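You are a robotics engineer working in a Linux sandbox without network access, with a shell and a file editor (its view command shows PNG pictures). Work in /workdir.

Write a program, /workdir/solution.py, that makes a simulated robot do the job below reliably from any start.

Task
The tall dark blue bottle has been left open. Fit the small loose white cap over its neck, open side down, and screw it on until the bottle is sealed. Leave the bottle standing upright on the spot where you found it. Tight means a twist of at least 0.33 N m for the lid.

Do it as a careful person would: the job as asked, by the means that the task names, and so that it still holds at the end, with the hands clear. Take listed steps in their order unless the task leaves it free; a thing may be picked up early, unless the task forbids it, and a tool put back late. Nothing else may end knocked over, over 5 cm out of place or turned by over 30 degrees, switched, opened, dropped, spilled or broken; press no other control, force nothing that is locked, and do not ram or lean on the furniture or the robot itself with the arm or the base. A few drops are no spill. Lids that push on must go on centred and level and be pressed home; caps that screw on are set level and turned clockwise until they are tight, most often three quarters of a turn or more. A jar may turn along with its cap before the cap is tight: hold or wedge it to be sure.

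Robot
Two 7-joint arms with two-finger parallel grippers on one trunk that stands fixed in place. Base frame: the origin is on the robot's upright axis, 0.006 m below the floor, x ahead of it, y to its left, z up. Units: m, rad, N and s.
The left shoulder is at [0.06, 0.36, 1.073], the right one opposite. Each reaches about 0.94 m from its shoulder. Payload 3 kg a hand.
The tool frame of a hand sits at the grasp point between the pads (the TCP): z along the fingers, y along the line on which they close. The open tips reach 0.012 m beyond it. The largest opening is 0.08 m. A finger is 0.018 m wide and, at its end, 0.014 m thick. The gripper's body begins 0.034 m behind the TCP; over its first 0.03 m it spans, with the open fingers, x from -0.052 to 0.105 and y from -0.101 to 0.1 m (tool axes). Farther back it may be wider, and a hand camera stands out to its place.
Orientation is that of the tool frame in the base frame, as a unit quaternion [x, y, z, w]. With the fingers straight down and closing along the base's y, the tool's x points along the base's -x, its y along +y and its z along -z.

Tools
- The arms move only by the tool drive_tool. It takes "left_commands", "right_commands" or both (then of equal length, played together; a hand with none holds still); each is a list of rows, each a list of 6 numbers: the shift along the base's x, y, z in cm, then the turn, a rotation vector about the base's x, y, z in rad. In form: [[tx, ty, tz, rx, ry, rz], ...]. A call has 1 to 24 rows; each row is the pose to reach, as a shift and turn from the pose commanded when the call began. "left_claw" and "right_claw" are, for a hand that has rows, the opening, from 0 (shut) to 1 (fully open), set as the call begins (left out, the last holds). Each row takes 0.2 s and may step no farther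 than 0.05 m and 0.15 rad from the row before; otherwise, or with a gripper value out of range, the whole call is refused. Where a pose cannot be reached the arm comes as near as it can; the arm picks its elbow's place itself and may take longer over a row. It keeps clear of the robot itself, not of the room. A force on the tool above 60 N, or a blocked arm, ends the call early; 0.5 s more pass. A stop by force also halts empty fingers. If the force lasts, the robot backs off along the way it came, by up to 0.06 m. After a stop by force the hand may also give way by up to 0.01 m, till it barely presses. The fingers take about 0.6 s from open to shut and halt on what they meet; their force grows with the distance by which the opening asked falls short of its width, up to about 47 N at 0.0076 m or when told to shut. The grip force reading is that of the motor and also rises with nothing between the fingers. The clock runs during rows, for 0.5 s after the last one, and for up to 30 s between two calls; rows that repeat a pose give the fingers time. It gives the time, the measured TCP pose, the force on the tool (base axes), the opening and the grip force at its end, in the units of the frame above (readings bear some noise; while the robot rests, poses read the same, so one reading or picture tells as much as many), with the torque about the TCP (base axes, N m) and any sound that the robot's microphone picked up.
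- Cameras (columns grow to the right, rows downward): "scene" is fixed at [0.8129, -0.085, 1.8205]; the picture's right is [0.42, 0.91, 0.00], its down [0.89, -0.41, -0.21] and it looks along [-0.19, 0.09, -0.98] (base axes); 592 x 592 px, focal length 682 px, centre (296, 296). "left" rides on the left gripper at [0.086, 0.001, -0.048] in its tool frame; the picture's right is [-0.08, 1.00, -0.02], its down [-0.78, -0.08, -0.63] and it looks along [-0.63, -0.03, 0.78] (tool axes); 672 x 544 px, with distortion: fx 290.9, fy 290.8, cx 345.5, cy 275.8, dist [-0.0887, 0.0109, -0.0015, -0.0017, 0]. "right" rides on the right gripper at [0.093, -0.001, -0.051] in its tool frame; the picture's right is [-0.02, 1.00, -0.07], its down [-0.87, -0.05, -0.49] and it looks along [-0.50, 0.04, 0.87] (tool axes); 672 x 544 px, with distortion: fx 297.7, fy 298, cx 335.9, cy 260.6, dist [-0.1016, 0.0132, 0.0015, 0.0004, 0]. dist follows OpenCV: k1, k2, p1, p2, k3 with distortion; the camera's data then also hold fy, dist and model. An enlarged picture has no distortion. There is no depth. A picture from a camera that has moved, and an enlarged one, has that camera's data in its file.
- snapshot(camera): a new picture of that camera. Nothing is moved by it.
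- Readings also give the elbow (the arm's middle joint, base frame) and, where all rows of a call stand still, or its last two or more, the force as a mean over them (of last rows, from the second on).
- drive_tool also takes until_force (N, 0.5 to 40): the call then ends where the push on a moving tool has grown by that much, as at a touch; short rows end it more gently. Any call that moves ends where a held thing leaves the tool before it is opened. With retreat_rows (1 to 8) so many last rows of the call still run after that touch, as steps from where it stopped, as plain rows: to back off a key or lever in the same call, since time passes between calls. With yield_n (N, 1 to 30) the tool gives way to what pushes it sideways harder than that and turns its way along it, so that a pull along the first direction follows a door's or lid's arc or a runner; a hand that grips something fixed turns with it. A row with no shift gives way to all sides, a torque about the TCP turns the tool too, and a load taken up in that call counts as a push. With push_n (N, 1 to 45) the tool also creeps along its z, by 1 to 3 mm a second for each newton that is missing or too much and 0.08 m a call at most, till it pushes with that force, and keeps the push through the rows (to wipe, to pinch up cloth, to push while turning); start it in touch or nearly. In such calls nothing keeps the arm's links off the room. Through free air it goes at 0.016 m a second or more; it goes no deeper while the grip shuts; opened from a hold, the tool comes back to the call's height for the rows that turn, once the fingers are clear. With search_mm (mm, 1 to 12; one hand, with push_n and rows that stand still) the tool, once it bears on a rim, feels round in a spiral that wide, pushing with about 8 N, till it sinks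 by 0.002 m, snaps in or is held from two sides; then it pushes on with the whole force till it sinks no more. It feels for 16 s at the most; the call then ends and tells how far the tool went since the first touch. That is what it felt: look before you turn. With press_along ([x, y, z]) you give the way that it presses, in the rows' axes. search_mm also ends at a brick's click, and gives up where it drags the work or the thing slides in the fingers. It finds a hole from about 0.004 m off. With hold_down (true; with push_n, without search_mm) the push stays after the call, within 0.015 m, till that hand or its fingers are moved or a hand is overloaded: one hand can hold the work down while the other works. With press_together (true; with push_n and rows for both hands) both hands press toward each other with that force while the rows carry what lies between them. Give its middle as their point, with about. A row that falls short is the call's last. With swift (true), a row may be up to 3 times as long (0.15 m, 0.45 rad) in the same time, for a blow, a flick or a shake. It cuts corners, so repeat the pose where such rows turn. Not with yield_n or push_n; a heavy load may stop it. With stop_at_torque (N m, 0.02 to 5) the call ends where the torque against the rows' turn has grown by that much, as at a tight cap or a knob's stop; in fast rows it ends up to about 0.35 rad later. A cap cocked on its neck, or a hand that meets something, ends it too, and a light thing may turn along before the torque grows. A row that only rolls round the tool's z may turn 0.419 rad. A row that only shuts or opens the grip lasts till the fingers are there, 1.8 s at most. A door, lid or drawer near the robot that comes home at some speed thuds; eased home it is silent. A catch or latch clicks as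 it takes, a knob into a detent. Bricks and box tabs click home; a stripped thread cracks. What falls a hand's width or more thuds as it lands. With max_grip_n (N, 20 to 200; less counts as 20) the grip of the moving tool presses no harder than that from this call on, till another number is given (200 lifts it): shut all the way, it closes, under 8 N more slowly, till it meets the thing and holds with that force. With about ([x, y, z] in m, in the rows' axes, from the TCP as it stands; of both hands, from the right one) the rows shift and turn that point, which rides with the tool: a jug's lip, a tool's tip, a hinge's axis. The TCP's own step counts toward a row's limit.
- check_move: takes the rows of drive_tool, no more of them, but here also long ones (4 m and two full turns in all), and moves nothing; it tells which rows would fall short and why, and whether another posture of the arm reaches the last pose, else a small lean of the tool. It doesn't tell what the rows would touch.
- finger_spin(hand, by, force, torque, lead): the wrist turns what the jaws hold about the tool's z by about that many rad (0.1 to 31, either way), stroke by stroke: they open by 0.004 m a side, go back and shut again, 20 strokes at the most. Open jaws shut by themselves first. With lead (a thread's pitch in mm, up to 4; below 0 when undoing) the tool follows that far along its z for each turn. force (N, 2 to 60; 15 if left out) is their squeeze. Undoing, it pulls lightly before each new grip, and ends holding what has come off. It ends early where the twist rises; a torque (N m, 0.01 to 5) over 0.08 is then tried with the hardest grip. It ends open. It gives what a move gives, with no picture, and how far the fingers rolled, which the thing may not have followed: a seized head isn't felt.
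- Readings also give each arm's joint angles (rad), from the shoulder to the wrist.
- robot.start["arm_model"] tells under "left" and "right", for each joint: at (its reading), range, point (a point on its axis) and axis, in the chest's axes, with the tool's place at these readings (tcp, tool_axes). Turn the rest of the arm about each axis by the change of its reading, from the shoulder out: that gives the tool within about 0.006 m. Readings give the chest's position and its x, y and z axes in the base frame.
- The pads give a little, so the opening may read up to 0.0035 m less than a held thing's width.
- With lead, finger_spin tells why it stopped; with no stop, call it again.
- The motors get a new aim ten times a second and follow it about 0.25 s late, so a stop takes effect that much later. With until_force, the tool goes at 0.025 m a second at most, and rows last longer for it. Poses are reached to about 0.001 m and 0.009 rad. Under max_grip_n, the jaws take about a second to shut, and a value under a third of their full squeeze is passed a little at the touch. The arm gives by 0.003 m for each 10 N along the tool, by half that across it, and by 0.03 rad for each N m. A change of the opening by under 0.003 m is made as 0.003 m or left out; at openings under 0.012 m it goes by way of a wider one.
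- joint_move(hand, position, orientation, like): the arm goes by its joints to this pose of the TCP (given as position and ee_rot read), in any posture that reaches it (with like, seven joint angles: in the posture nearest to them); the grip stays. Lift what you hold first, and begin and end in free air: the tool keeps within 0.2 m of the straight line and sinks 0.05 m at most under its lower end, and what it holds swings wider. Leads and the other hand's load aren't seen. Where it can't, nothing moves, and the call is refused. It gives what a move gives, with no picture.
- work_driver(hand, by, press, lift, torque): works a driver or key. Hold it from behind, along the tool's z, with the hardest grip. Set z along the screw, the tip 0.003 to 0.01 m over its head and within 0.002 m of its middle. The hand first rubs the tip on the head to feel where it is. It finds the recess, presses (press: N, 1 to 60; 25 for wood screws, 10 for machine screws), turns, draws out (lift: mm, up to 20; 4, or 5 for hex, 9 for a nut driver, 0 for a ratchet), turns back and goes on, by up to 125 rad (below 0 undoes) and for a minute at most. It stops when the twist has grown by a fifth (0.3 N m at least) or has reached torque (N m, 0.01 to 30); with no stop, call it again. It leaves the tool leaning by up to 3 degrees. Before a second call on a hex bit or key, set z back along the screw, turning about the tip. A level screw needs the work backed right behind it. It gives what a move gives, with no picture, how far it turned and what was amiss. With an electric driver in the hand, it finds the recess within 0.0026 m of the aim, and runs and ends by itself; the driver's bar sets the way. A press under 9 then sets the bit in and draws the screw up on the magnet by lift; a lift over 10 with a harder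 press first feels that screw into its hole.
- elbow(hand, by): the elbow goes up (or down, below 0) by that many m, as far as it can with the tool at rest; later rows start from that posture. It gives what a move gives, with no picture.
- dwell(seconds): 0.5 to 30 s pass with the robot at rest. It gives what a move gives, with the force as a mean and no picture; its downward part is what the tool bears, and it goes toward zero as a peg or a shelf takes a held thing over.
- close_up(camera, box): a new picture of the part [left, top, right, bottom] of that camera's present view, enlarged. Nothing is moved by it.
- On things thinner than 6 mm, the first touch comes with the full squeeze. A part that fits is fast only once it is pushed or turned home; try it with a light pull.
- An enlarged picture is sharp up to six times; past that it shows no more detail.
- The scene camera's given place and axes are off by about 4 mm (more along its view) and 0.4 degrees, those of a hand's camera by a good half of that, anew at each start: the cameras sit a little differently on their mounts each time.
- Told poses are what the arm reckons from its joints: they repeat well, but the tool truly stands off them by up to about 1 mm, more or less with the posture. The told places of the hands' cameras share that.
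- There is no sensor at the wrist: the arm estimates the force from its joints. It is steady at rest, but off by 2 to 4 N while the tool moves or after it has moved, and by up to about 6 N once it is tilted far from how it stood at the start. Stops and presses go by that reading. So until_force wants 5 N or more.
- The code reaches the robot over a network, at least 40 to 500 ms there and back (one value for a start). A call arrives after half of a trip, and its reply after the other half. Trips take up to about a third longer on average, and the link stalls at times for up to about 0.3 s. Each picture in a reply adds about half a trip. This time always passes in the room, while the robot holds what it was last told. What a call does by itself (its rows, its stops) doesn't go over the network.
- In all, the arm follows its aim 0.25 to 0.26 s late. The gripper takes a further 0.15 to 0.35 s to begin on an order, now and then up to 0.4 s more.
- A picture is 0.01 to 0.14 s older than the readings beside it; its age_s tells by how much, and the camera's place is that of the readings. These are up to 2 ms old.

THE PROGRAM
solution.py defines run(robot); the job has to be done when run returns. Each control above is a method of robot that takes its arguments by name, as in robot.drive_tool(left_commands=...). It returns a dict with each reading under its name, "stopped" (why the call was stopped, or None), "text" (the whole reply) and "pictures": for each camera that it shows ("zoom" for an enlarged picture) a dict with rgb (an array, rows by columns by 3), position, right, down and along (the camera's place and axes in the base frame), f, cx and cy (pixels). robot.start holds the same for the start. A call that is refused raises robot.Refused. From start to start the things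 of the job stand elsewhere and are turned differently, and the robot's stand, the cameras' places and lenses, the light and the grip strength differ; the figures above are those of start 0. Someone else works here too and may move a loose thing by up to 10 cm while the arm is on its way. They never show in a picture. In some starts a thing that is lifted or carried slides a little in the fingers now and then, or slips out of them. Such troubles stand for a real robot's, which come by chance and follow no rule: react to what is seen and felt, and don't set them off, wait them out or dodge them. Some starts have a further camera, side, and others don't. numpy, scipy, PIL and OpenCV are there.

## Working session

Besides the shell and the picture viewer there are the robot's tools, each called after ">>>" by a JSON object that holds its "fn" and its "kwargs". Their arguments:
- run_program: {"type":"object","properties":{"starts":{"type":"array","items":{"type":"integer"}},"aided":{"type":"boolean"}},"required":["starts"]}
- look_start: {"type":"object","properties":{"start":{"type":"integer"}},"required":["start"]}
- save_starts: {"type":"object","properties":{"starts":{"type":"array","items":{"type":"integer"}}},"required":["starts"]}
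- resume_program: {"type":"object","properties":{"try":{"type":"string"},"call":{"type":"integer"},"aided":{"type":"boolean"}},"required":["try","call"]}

Start 0 reads:
time_s: 0.0
left_position: [0.5268, 0.1531, 1.2265]
left_ee_rot: [-0.001, 1.0, 0.0, 0.0]
left_ft_force: [0.0, 0.0, 0.0]
left_wrist_torque: [0.0, 0.0, 0.0]
left_opening: 0.08
left_finger_force: 0.1
left_joint angles: [0.304, -0.161, 0.103, 1.85, 0.017, 1.45, 0.405]
left_elbow: [0.0869, 0.3428, 1.398]
right_position: [0.49, -0.3444, 1.2133]
right_ee_rot: [0.0, 1.0, 0.0, 0.002]
right_ft_force: [0.0, 0.0, 0.0]
right_wrist_torque: [0.0, 0.0, 0.0]
right_opening: 0.08
right_finger_force: 0.0
right_joint angles: [0.059, -0.41, -0.019, 2.131, -0.009, 1.419, 0.044]
right_elbow: [0.0099, -0.365, 1.3959]
chest position: [-0.0, 0.0001, 1.0727]
chest axes: [[1.0, 0.0, 0.0], [0.0, 1.0, 0.0], [0.0, 0.0, 1.0]]
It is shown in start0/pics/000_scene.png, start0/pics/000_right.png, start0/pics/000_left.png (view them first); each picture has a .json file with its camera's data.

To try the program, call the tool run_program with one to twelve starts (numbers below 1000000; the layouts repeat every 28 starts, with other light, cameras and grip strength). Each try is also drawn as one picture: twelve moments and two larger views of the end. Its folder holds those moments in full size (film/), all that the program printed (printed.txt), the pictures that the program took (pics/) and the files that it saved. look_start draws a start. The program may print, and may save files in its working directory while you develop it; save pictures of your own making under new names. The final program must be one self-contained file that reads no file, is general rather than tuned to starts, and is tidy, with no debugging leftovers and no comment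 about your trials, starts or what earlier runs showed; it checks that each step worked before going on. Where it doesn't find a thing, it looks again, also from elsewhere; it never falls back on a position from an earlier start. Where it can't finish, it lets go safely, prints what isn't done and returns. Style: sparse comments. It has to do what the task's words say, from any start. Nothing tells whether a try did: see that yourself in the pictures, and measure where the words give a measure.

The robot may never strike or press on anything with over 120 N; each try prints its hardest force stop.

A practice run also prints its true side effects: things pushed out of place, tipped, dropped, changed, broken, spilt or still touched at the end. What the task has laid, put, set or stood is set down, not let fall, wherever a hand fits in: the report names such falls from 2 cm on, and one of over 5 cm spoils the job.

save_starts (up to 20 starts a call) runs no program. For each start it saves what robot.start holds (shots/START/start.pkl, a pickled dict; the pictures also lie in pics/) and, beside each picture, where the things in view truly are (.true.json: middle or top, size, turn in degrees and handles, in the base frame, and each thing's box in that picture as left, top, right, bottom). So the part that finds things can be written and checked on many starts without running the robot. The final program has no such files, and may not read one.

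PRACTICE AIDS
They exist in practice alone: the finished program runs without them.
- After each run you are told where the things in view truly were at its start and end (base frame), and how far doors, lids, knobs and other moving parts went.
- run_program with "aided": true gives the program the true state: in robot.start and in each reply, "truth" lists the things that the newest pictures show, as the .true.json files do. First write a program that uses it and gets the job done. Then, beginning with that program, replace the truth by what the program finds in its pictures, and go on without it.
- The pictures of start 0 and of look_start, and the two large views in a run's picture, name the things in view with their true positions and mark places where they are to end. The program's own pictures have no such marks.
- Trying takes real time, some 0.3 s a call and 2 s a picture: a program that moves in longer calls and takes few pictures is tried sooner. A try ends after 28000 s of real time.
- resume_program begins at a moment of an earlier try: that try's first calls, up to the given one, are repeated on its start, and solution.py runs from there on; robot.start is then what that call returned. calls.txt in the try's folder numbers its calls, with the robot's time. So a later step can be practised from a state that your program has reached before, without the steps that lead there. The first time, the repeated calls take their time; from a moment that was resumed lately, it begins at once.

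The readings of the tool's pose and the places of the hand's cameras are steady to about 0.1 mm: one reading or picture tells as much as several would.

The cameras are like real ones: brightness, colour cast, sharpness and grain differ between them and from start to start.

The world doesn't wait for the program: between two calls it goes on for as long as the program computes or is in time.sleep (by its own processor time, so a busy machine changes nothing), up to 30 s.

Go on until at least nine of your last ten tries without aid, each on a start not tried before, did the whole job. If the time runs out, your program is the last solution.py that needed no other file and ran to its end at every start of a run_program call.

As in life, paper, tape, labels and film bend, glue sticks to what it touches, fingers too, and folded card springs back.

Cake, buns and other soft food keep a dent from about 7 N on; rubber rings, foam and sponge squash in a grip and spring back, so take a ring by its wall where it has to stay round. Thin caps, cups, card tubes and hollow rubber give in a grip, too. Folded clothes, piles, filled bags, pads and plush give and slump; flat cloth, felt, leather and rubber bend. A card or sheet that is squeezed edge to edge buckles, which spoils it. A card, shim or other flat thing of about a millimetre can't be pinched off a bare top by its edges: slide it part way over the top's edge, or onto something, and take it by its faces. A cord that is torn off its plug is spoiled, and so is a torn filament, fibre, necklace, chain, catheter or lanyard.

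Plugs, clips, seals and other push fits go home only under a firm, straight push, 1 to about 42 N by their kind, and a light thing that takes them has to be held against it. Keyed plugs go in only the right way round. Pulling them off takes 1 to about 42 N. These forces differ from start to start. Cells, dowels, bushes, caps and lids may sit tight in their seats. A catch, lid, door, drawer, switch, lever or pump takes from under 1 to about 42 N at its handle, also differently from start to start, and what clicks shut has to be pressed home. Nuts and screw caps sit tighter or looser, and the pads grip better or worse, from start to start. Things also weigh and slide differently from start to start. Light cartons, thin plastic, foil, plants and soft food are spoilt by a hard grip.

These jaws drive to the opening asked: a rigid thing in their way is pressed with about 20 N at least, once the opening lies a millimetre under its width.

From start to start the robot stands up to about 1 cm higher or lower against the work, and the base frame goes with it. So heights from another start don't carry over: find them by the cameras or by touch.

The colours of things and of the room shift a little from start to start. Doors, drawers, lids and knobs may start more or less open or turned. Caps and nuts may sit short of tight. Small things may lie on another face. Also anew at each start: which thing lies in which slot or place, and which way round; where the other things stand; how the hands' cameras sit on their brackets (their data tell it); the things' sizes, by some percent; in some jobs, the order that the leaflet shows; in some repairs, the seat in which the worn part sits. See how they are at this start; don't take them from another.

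```bash
cd /workdir; ls -laR . | head -50; cat start0/pics/*.json; nproc; free -g; python3 -c "import cv2, scipy, numpy; print(cv2.__version__, scipy.__version__, numpy.__version__)"; pip list 2>/dev/null
```

```text
.:
total 16
drwxr-xr-x  4 agent agent 4096 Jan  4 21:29 .
drwxr-xr-x 22 root  root  4096 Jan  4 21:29 ..
drwxr-xr-x  2 agent agent 4096 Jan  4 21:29 pics
drwxr-xr-x  3 agent agent 4096 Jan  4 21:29 start0

./pics:
total 8
drwxr-xr-x 2 agent agent 4096 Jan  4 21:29 .
drwxr-xr-x 4 agent agent 4096 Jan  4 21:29 ..

./start0:
total 12
drwxr-xr-x 3 agent agent 4096 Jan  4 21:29 .
drwxr-xr-x 4 agent agent 4096 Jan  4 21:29 ..
drwxr-xr-x 2 agent agent 4096 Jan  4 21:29 pics

./start0/pics:
total 1320
drwxr-xr-x 2 agent agent   4096 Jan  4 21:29 .
drwxr-xr-x 3 agent agent   4096 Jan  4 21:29 ..
-rw-r--r-- 1 agent agent    278 Jan  1  1970 000_left.json
-rw-r--r-- 1 agent agent 522717 Jan  1  1970 000_left.png
-rw-r--r-- 1 agent agent    273 Jan  1  1970 000_right.json
-rw-r--r-- 1 agent agent 419901 Jan  1  1970 000_right.png
-rw-r--r-- 1 agent agent    197 Jan  1  1970 000_scene.json
-rw-r--r-- 1 agent agent 381259 Jan  1  1970 000_scene.png
{"position": [0.4398, 0.1543, 1.273], "right": [0.0782, 0.9967, 0.0231], "down": [0.7773, -0.0756, 0.6245], "along": [0.6243, -0.0309, -0.7807], "f": 290.9, "cx": 345.5, "cy": 275.8, "fy": 290.8, "dist": [-0.0887, 0.0109, -0.0015, -0.0017, 0], "model": "radial", "age_s": 0.103}{"position": [0.396, -0.3453, 1.2641], "right": [0.0237, 0.9976, 0.0654], "down": [0.8672, -0.053, 0.4951], "along": [0.4974, 0.045, -0.8664], "f": 297.7, "cx": 335.9, "cy": 260.6, "fy": 298.0, "dist": [-0.1016, 0.0132, 0.0015, 0.0004, 0], "model": "radial", "age_s": 0.09}{"position": [0.8129, -0.085, 1.8205], "right": [0.4186, 0.9082, 0.0], "down": [0.8882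, -0.4094, -0.2083], "along": [-0.1892, 0.0872, -0.9781], "f": 682.0, "cx": 296.0, "cy": 296.0, "age_s": 0.096}2
               total        used        free      shared  buff/cache   available
Mem:               3           0           3           0           0           3
Swap:              0           0           0
4.12.0 1.16.1 2.3.5
```

View /workdir/start0/pics/000_scene.png

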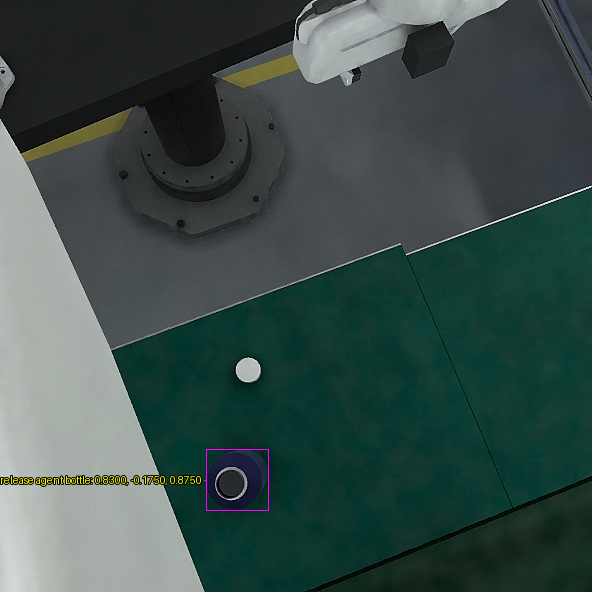

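View /workdir/start0/pics/000_right.png

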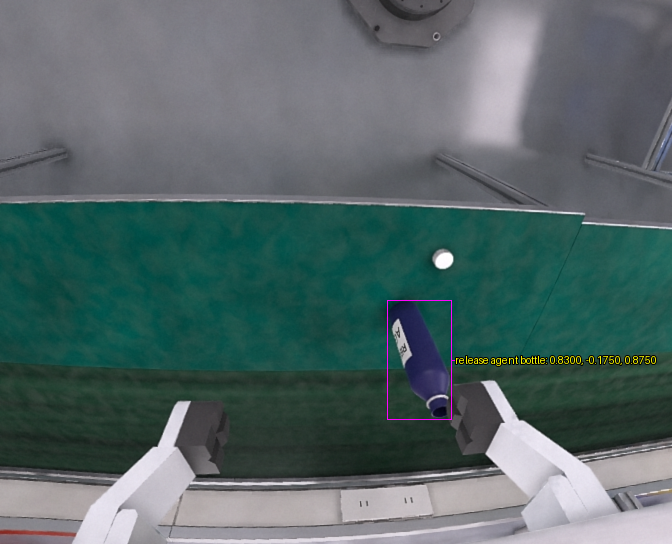

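View /workdir/start0/pics/000_left.png

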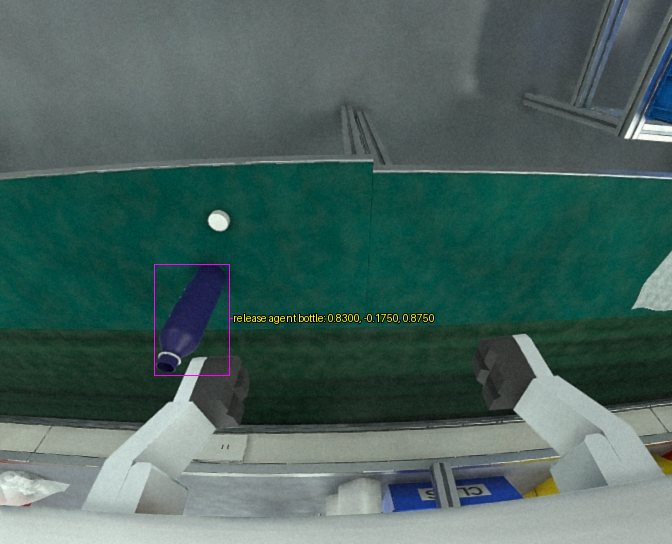

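>>> {"fn": "save_starts", "kwargs": {"starts": [0,1,2,3,4,5,6,7,8,9,10,11,12,13,14,15,16,17,18,19]}}

```text
shots/0: start.pkl, pics/000_scene.true.json, pics/000_right.true.json, pics/000_left.true.json
shots/1: start.pkl, pics/000_scene.true.json, pics/000_right.true.json, pics/000_left.true.json
shots/2: start.pkl, pics/000_scene.true.json, pics/000_right.true.json, pics/000_left.true.json, pics/000_side.true.json
shots/3: start.pkl, pics/000_scene.true.json, pics/000_right.true.json, pics/000_left.true.json
shots/4: start.pkl, pics/000_scene.true.json, pics/000_right.true.json, pics/000_left.true.json
shots/5: start.pkl, pics/000_scene.true.json, pics/000_right.true.json, pics/000_left.true.json
shots/6: start.pkl, pics/000_scene.true.json, pics/000_right.true.json, pics/000_left.true.json
shots/7: start.pkl, pics/000_scene.true.json, pics/000_right.true.json, pics/000_left.true.json
shots/8: start.pkl, pics/000_scene.true.json, pics/000_right.true.json, pics/000_left.true.json
shots/9: start.pkl, pics/000_scene.true.json, pics/000_right.true.json, pics/000_left.true.json, pics/000_side.true.json
shots/10: start.pkl, pics/000_scene.true.json, pics/000_right.true.json, pics/000_left.true.json, pics/000_side.true.json
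shots/11: start.pkl, pics/000_scene.true.json, pics/000_right.true.json, pics/000_left.true.json
shots/12: start.pkl, pics/000_scene.true.json, pics/000_right.true.json, pics/000_left.true.json, pics/000_side.true.json
shots/13: start.pkl, pics/000_scene.true.json, pics/000_right.true.json, pics/000_left.true.json
shots/14: start.pkl, pics/000_scene.true.json, pics/000_right.true.json, pics/000_left.true.json
shots/15: start.pkl, pics/000_scene.true.json, pics/000_right.true.json, pics/000_left.true.json
shots/16: start.pkl, pics/000_scene.true.json, pics/000_right.true.json, pics/000_left.true.json
shots/17: start.pkl, pics/000_scene.true.json, pics/000_right.true.json, pics/000_left.true.json
shots/18: start.pkl, pics/000_scene.true.json, pics/000_right.true.json, pics/000_left.true.json
shots/19: start.pkl, pics/000_scene.true.json, pics/000_right.true.json, pics/000_left.true.json
```

```bash
cd /workdir; cat shots/0/pics/*.true.json; echo; python3 -c "
import pickle, numpy as np
np.set_printoptions(precision=4, suppress=True)
s=pickle.load(open('shots/2/start.pkl','rb'))
for k,v in s.items():
    if k=='pictures':
        for c,p in v.items(): print(c,{a:(b if a!='rgb' else (b.shape,b.dtype)) for a,b in p.items()})
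    else: print(k,':',v)
"; for i in $(seq 0 19); do echo $i; cat shots/$i/pics/000_scene.true.json; echo; done
```

```text
{"time_s": 0.0, "things": [{"name": "release agent bottle", "centre": [0.83, -0.175, 0.875], "size": [0.07, 0.07, 0.248], "yaw": 24.0, "tilt": 0, "foot_top_z": [0.751, 0.999], "box": [154, 264, 229, 375]}]}{"time_s": 0.0, "things": [{"name": "release agent bottle", "centre": [0.83, -0.175, 0.875], "size": [0.07, 0.07, 0.248], "yaw": 24.0, "tilt": 0, "foot_top_z": [0.751, 0.999], "box": [387, 300, 451, 419]}]}{"time_s": 0.0, "things": [{"name": "release agent bottle", "centre": [0.83, -0.175, 0.875], "size": [0.07, 0.07, 0.248], "yaw": 24.0, "tilt": 0, "foot_top_z": [0.751, 0.999], "box": [206, 449, 268, 510]}]}
stopped : None
text : time_s: 0.0
left_position: [0.5643, 0.2128, 1.2077]
left_ee_rot: [0.0, 1.0, 0.0, -0.001]
left_ft_force: [0.0, 0.0, 0.0]
left_wrist_torque: [0.0, 0.0, 0.0]
left_opening: 0.0799
left_finger_force: 0.1
left_joint angles: [0.159, -0.117, 0.119, 1.852, 0.014, 1.407, 0.274]
left_elbow: [0.1021, 0.3431, 1.3961]
right_position: [0.6132, -0.2503, 1.1336]
right_ee_rot: [-0.001, 1.0, 0.0, -0.001]
right_ft_force: [0.0, 0.0, 0.0]
right_wrist_torque: [0.0, 0.0, 0.0]
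right_opening: 0.0799
right_finger_force: 0.1
right_joint angles: [0.105, 0.012, 0.091, 1.892, -0.002, 1.239, 0.194]
right_elbow: [0.1451, -0.3441, 1.3878]
chest position: [-0.0001, -0.0, 1.073]
chest axes: [[1.0, 0.0002, 0.0], [-0.0002, 1.0, 0.0], [0.0, 0.0, 1.0]]
time_s : 0.0
left_position : [0.5643, 0.2128, 1.2077]
left_ee_rot : [0.0, 1.0, 0.0, -0.001]
left_ft_force : [0.0, 0.0, 0.0]
left_wrist_torque : [0.0, 0.0, 0.0]
left_opening : 0.0799
left_finger_force : 0.1
left_joint angles : [0.159, -0.117, 0.119, 1.852, 0.014, 1.407, 0.274]
left_elbow : [0.1021, 0.3431, 1.3961]
right_position : [0.6132, -0.2503, 1.1336]
right_ee_rot : [-0.001, 1.0, 0.0, -0.001]
right_ft_force : [0.0, 0.0, 0.0]
right_wrist_torque : [0.0, 0.0, 0.0]
right_opening : 0.0799
right_finger_force : 0.1
right_joint angles : [0.105, 0.012, 0.091, 1.892, -0.002, 1.239, 0.194]
right_elbow : [0.1451, -0.3441, 1.3878]
chest position : [-0.0001, -0.0, 1.073]
chest axes : [[1.0, 0.0002, 0.0], [-0.0002, 1.0, 0.0], [0.0, 0.0, 1.0]]
scene {'position': array([0.6906, 0.2089, 1.7407]), 'right': array([-0.9701,  0.2425,  0.    ]), 'down': array([ 0.2343,  0.9372, -0.2582]), 'along': array([-0.0626, -0.2505, -0.9661]), 'f': 813.3, 'cx': 296.0, 'cy': 296.0, 'age_s': 0.098, 'rgb': ((592, 592, 3), dtype('uint8'))}
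right {'position': array([ 0.5275, -0.2447,  1.1822]), 'right': array([-0.0304,  0.9993,  0.0197]), 'down': array([0.8087, 0.013 , 0.5881]), 'along': array([ 0.5875,  0.0337, -0.8086]), 'f': 262.9, 'cx': 330.7, 'cy': 283.7, 'fy': 263.7, 'dist': array([-0.0431,  0.0249,  0.0007,  0.0003,  0.    ]), 'model': 'radial', 'age_s': 0.12, 'rgb': ((544, 672, 3), dtype('uint8'))}
left {'position': array([0.4752, 0.2078, 1.2543]), 'right': array([0.0272, 0.9981, 0.0562]), 'down': array([ 0.7902, -0.056 ,  0.6103]), 'along': array([ 0.6122,  0.0279, -0.7902]), 'f': 330.5, 'cx': 328.8, 'cy': 260.0, 'fy': 330.2, 'dist': array([-0.0255, -0.0134,  0.0002,  0.0008,  0.    ]), 'model': 'radial', 'age_s': 0.092, 'rgb': ((544, 672, 3), dtype('uint8'))}
side {'position': array([0.8145, 0.657 , 1.3043]), 'right': array([-0.9637,  0.2669,  0.    ]), 'down': array([ 0.0998,  0.3602, -0.9275]), 'along': array([-0.2476, -0.8939, -0.3738]), 'f': 439.2, 'cx': 239.2, 'cy': 151.6, 'fy': 440.0, 'dist': array([ 0.0083,  0.0124, -0.0006,  0.0004,  0.    ]), 'model': 'radial', 'age_s': 0.088, 'rgb': ((320, 480, 3), dtype('uint8'))}
arm_model : {'left': {'at': [0.1583, -0.11781, 0.11833, 1.85214, 0.01431, 1.40726, 0.27314], 'range': [[-2.86234, 2.86234], [-1.72788, 1.72788], [-2.86234, 2.86234], [0.10472, 3.03687], [-2.86234, 2.86234], [-0.57596, 3.12414], [-3.64774, 2.07694]], 'point': [[0.06, 0.36, 0.0], [0.06, 0.36, 0.0], [0.0233, 0.3658, 0.3138], [0.1022, 0.3434, 0.3234], [0.4796, 0.2364, 0.3419], [0.4796, 0.2364, 0.3419], [0.5642, 0.2126, 0.2349]], 'axis': [[0.0, 0.0, -1.0], [0.1576, 0.9875, 0.0], [0.116, -0.0185, -0.9931], [0.2722, 0.9621, 0.0139], [-0.9499, 0.2664, 0.1637], [0.27, 0.9629, -0.0002], [0.0009, 0.0, 1.0]], 'slides': [False, False, False, False, False, False, False], 'tcp': [0.5641, 0.2126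, 0.1349], 'tool_axes': [[-1.0, 0.0002, 0.0009], [0.0002, 1.0, 0.0], [-0.0009, 0.0, -1.0]]}, 'right': {'at': [0.10455, 0.01152, 0.09146, 1.89159, -0.00157, 1.23953, 0.19408], 'range': [[-2.86234, 2.86234], [-1.72788, 1.72788], [-2.86234, 2.86234], [0.10472, 3.03687], [-2.86234, 2.86234], [-0.57596, 3.12414], [-3.64774, 2.07694]], 'point': [[0.06, -0.36, 0.0], [0.06, -0.36, 0.0], [0.0636, -0.3596, 0.316], [0.1445, -0.3436, 0.315], [0.527, -0.2676, 0.2678], [0.527, -0.2676, 0.2678], [0.6132, -0.2505, 0.1607]], 'axis': [[0.0, 0.0, 1.0], [-0.1044, 0.9945, 0.0], [0.0115, 0.0012, 0.9999], [-0.1947, 0.9809, 0.0011], [0.9272, 0.1844, -0.3261], [-0.1952, 0.9808, -0.0005], [-0.0009, -0.0007, -1.0]], 'slides': [False, False, False, False, False, False, False], 'tcp': [0.6131, -0.2506, 0.0607], 'tool_axes': [[-1.0, -0.0024, 0.0009], [-0.0024, 1.0, -0.0007], [-0.0009, -0.0007, -1.0]]}}
0
{"time_s": 0.0, "things": [{"name": "release agent bottle", "centre": [0.83, -0.175, 0.875], "size": [0.07, 0.07, 0.248], "yaw": 24.0, "tilt": 0, "foot_top_z": [0.751, 0.999], "box": [206, 449, 268, 510]}]}
1
{"time_s": 0.0, "things": [{"name": "release agent bottle", "centre": [0.866, 0.015, 0.877], "size": [0.07, 0.07, 0.248], "yaw": 136.0, "tilt": 0, "foot_top_z": [0.753, 1.001], "box": [302, 405, 350, 454]}]}
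2
{"time_s": 0.0, "things": [{"name": "release agent bottle", "centre": [0.799, 0.021, 0.868], "size": [0.07, 0.07, 0.248], "yaw": 27.0, "tilt": 0, "foot_top_z": [0.744, 0.992], "box": [109, 320, 199, 410]}]}
3
{"time_s": 0.0, "things": [{"name": "release agent bottle", "centre": [0.74, -0.197, 0.861], "size": [0.07, 0.07, 0.248], "yaw": -93.0, "tilt": 0, "foot_top_z": [0.737, 0.985], "box": [316, 414, 374, 484]}]}
4
{"time_s": 0.0, "things": [{"name": "release agent bottle", "centre": [0.801, 0.058, 0.873], "size": [0.07, 0.07, 0.248], "yaw": 47.0, "tilt": 0, "foot_top_z": [0.749, 0.997], "box": [266, 440, 322, 498]}]}
5
{"time_s": 0.0, "things": [{"name": "release agent bottle", "centre": [0.898, -0.053, 0.873], "size": [0.07, 0.07, 0.248], "yaw": -37.0, "tilt": 0, "foot_top_z": [0.749, 0.997], "box": [281, 442, 335, 498]}]}
6
{"time_s": 0.0, "things": [{"name": "release agent bottle", "centre": [0.848, 0.046, 0.862], "size": [0.07, 0.07, 0.248], "yaw": -25.0, "tilt": 0, "foot_top_z": [0.738, 0.986], "box": [284, 439, 354, 514]}]}
7
{"time_s": 0.0, "things": [{"name": "release agent bottle", "centre": [0.9, 0.051, 0.867], "size": [0.07, 0.07, 0.248], "yaw": 92.0, "tilt": 0, "foot_top_z": [0.743, 0.991], "box": [302, 287, 317, 333]}, {"name": "fourth ion blower power switch", "centre": [0.755, -0.203, 1.594], "handles": [[0.761, -0.204, 1.587]], "moves": "turns", "axis": [-0.11, -0.99, 0.0], "pivot": [0.756, -0.203, 1.596], "now": -7.0, "shut_open": [-7.0, 7.0], "box": [401, 127, 410, 136]}]}
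8
{"time_s": 0.0, "things": [{"name": "release agent bottle", "centre": [0.823, -0.138, 0.863], "size": [0.07, 0.07, 0.248], "yaw": 86.0, "tilt": 0, "foot_top_z": [0.739, 0.987], "box": [218, 442, 288, 512]}]}
9
{"time_s": 0.0, "things": [{"name": "release agent bottle", "centre": [0.811, -0.083, 0.872], "size": [0.07, 0.07, 0.248], "yaw": 13.0, "tilt": 0, "foot_top_z": [0.748, 0.996], "box": [225, 181, 283, 287]}]}
10
{"time_s": 0.0, "things": [{"name": "release agent bottle", "centre": [0.826, -0.122, 0.868], "size": [0.07, 0.07, 0.248], "yaw": 32.0, "tilt": 0, "foot_top_z": [0.744, 0.992], "box": [280, 164, 339, 263]}]}
11
{"time_s": 0.0, "things": [{"name": "release agent bottle", "centre": [0.84, -0.004, 0.872], "size": [0.07, 0.07, 0.248], "yaw": -51.0, "tilt": 0, "foot_top_z": [0.748, 0.996], "box": [312, 458, 386, 531]}]}
12
{"time_s": 0.0, "things": [{"name": "release agent bottle", "centre": [0.814, -0.017, 0.868], "size": [0.07, 0.07, 0.248], "yaw": -151.0, "tilt": 0, "foot_top_z": [0.744, 0.992], "box": [242, 443, 306, 532]}]}
13
{"time_s": 0.0, "things": [{"name": "release agent bottle", "centre": [0.696, -0.569, 0.866], "size": [0.07, 0.07, 0.248], "yaw": 168.0, "tilt": 0, "foot_top_z": [0.742, 0.99], "box": [308, 477, 359, 528]}]}
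14
{"time_s": 0.0, "things": [{"name": "release agent bottle", "centre": [0.774, -0.095, 0.87], "size": [0.07, 0.07, 0.248], "yaw": 165.0, "tilt": 0, "foot_top_z": [0.746, 0.994], "box": [172, 399, 251, 470]}]}
15
{"time_s": 0.0, "things": [{"name": "release agent bottle", "centre": [0.832, 0.122, 0.864], "size": [0.07, 0.07, 0.248], "yaw": -55.0, "tilt": 0, "foot_top_z": [0.74, 0.988], "box": [262, 426, 328, 498]}]}
16
{"time_s": 0.0, "things": [{"name": "release agent bottle", "centre": [0.778, 0.161, 0.864], "size": [0.07, 0.07, 0.248], "yaw": -177.0, "tilt": 0, "foot_top_z": [0.74, 0.988], "box": [320, 434, 396, 504]}]}
17
{"time_s": 0.0, "things": [{"name": "release agent bottle", "centre": [0.834, -0.037, 0.864], "size": [0.07, 0.07, 0.248], "yaw": 149.0, "tilt": 0, "foot_top_z": [0.74, 0.988], "box": [255, 452, 323, 524]}]}
18
{"time_s": 0.0, "things": [{"name": "release agent bottle", "centre": [0.851, 0.012, 0.865], "size": [0.07, 0.07, 0.248], "yaw": -20.0, "tilt": 0, "foot_top_z": [0.741, 0.989], "box": [232, 428, 302, 500]}]}
19
{"time_s": 0.0, "things": [{"name": "release agent bottle", "centre": [0.902, 0.116, 0.872], "size": [0.07, 0.07, 0.248], "yaw": -69.0, "tilt": 0, "foot_top_z": [0.748, 0.996], "box": [211, 449, 272, 506]}]}
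```

>>> {"fn": "save_starts", "kwargs": {"starts": [20,21,22,23,24,25,26,27,28,29,30,31,32,33,34,35,36,37,38,41]}}

```text
shots/20: start.pkl, pics/000_scene.true.json, pics/000_right.true.json, pics/000_left.true.json, pics/000_side.true.json
shots/21: start.pkl, pics/000_scene.true.json, pics/000_right.true.json, pics/000_left.true.json
shots/22: start.pkl, pics/000_scene.true.json, pics/000_right.true.json, pics/000_left.true.json
shots/23: start.pkl, pics/000_scene.true.json, pics/000_right.true.json, pics/000_left.true.json
shots/24: start.pkl, pics/000_scene.true.json, pics/000_right.true.json, pics/000_left.true.json
shots/25: start.pkl, pics/000_scene.true.json, pics/000_right.true.json, pics/000_left.true.json
shots/26: start.pkl, pics/000_scene.true.json, pics/000_right.true.json, pics/000_left.true.json
shots/27: start.pkl, pics/000_scene.true.json, pics/000_right.true.json, pics/000_left.true.json
shots/28: start.pkl, pics/000_scene.true.json, pics/000_right.true.json, pics/000_left.true.json, pics/000_side.true.json
shots/29: start.pkl, pics/000_scene.true.json, pics/000_right.true.json, pics/000_left.true.json
shots/30: start.pkl, pics/000_scene.true.json, pics/000_right.true.json, pics/000_left.true.json
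shots/31: start.pkl, pics/000_scene.true.json, pics/000_right.true.json, pics/000_left.true.json
shots/32: start.pkl, pics/000_scene.true.json, pics/000_right.true.json, pics/000_left.true.json
shots/33: start.pkl, pics/000_scene.true.json, pics/000_right.true.json, pics/000_left.true.json
shots/34: start.pkl, pics/000_scene.true.json, pics/000_right.true.json, pics/000_left.true.json
shots/35: start.pkl, pics/000_scene.true.json, pics/000_right.true.json, pics/000_left.true.json
shots/36: start.pkl, pics/000_scene.true.json, pics/000_right.true.json, pics/000_left.true.json
shots/37: start.pkl, pics/000_scene.true.json, pics/000_right.true.json, pics/000_left.true.json, pics/000_side.true.json
shots/38: start.pkl, pics/000_scene.true.json, pics/000_right.true.json, pics/000_left.true.json, pics/000_side.true.json
shots/41: start.pkl, pics/000_scene.true.json, pics/000_right.true.json, pics/000_left.true.json
```

```bash
cd /workdir; mkdir -p dev; cat > dev/sheet.py <<'E'
import pickle, numpy as np, cv2, sys
def sheet(starts, out):
    rows=[]
    for i in starts:
        s=pickle.load(open(f'shots/{i}/start.pkl','rb'))
        ims=[]
        for c in ['scene','left','right']:
            im=s['pictures'][c]['rgb']
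            im=cv2.resize(im,(int(im.shape[1]*320/im.shape[0]),320),interpolation=cv2.INTER_AREA)
            cv2.putText(im,f'{i} {c}',(3,14),0,0.5,(255,255,0),1)
            ims.append(im)
        r=np.hstack(ims)
        r=cv2.resize(r,(1000,290),interpolation=cv2.INTER_AREA)
        rows.append(r)
    n=len(rows)//2
    cv2.imwrite(out,np.hstack([np.vstack(rows[:n]),np.vstack(rows[n:])])[:,:,::-1])
sheet(range(0,10),'dev/s0.png');sheet(range(10,20),'dev/s1.png');sheet(range(20,30),'dev/s2.png')
E
python3 dev/sheet.py
```

```text
(no output)
```

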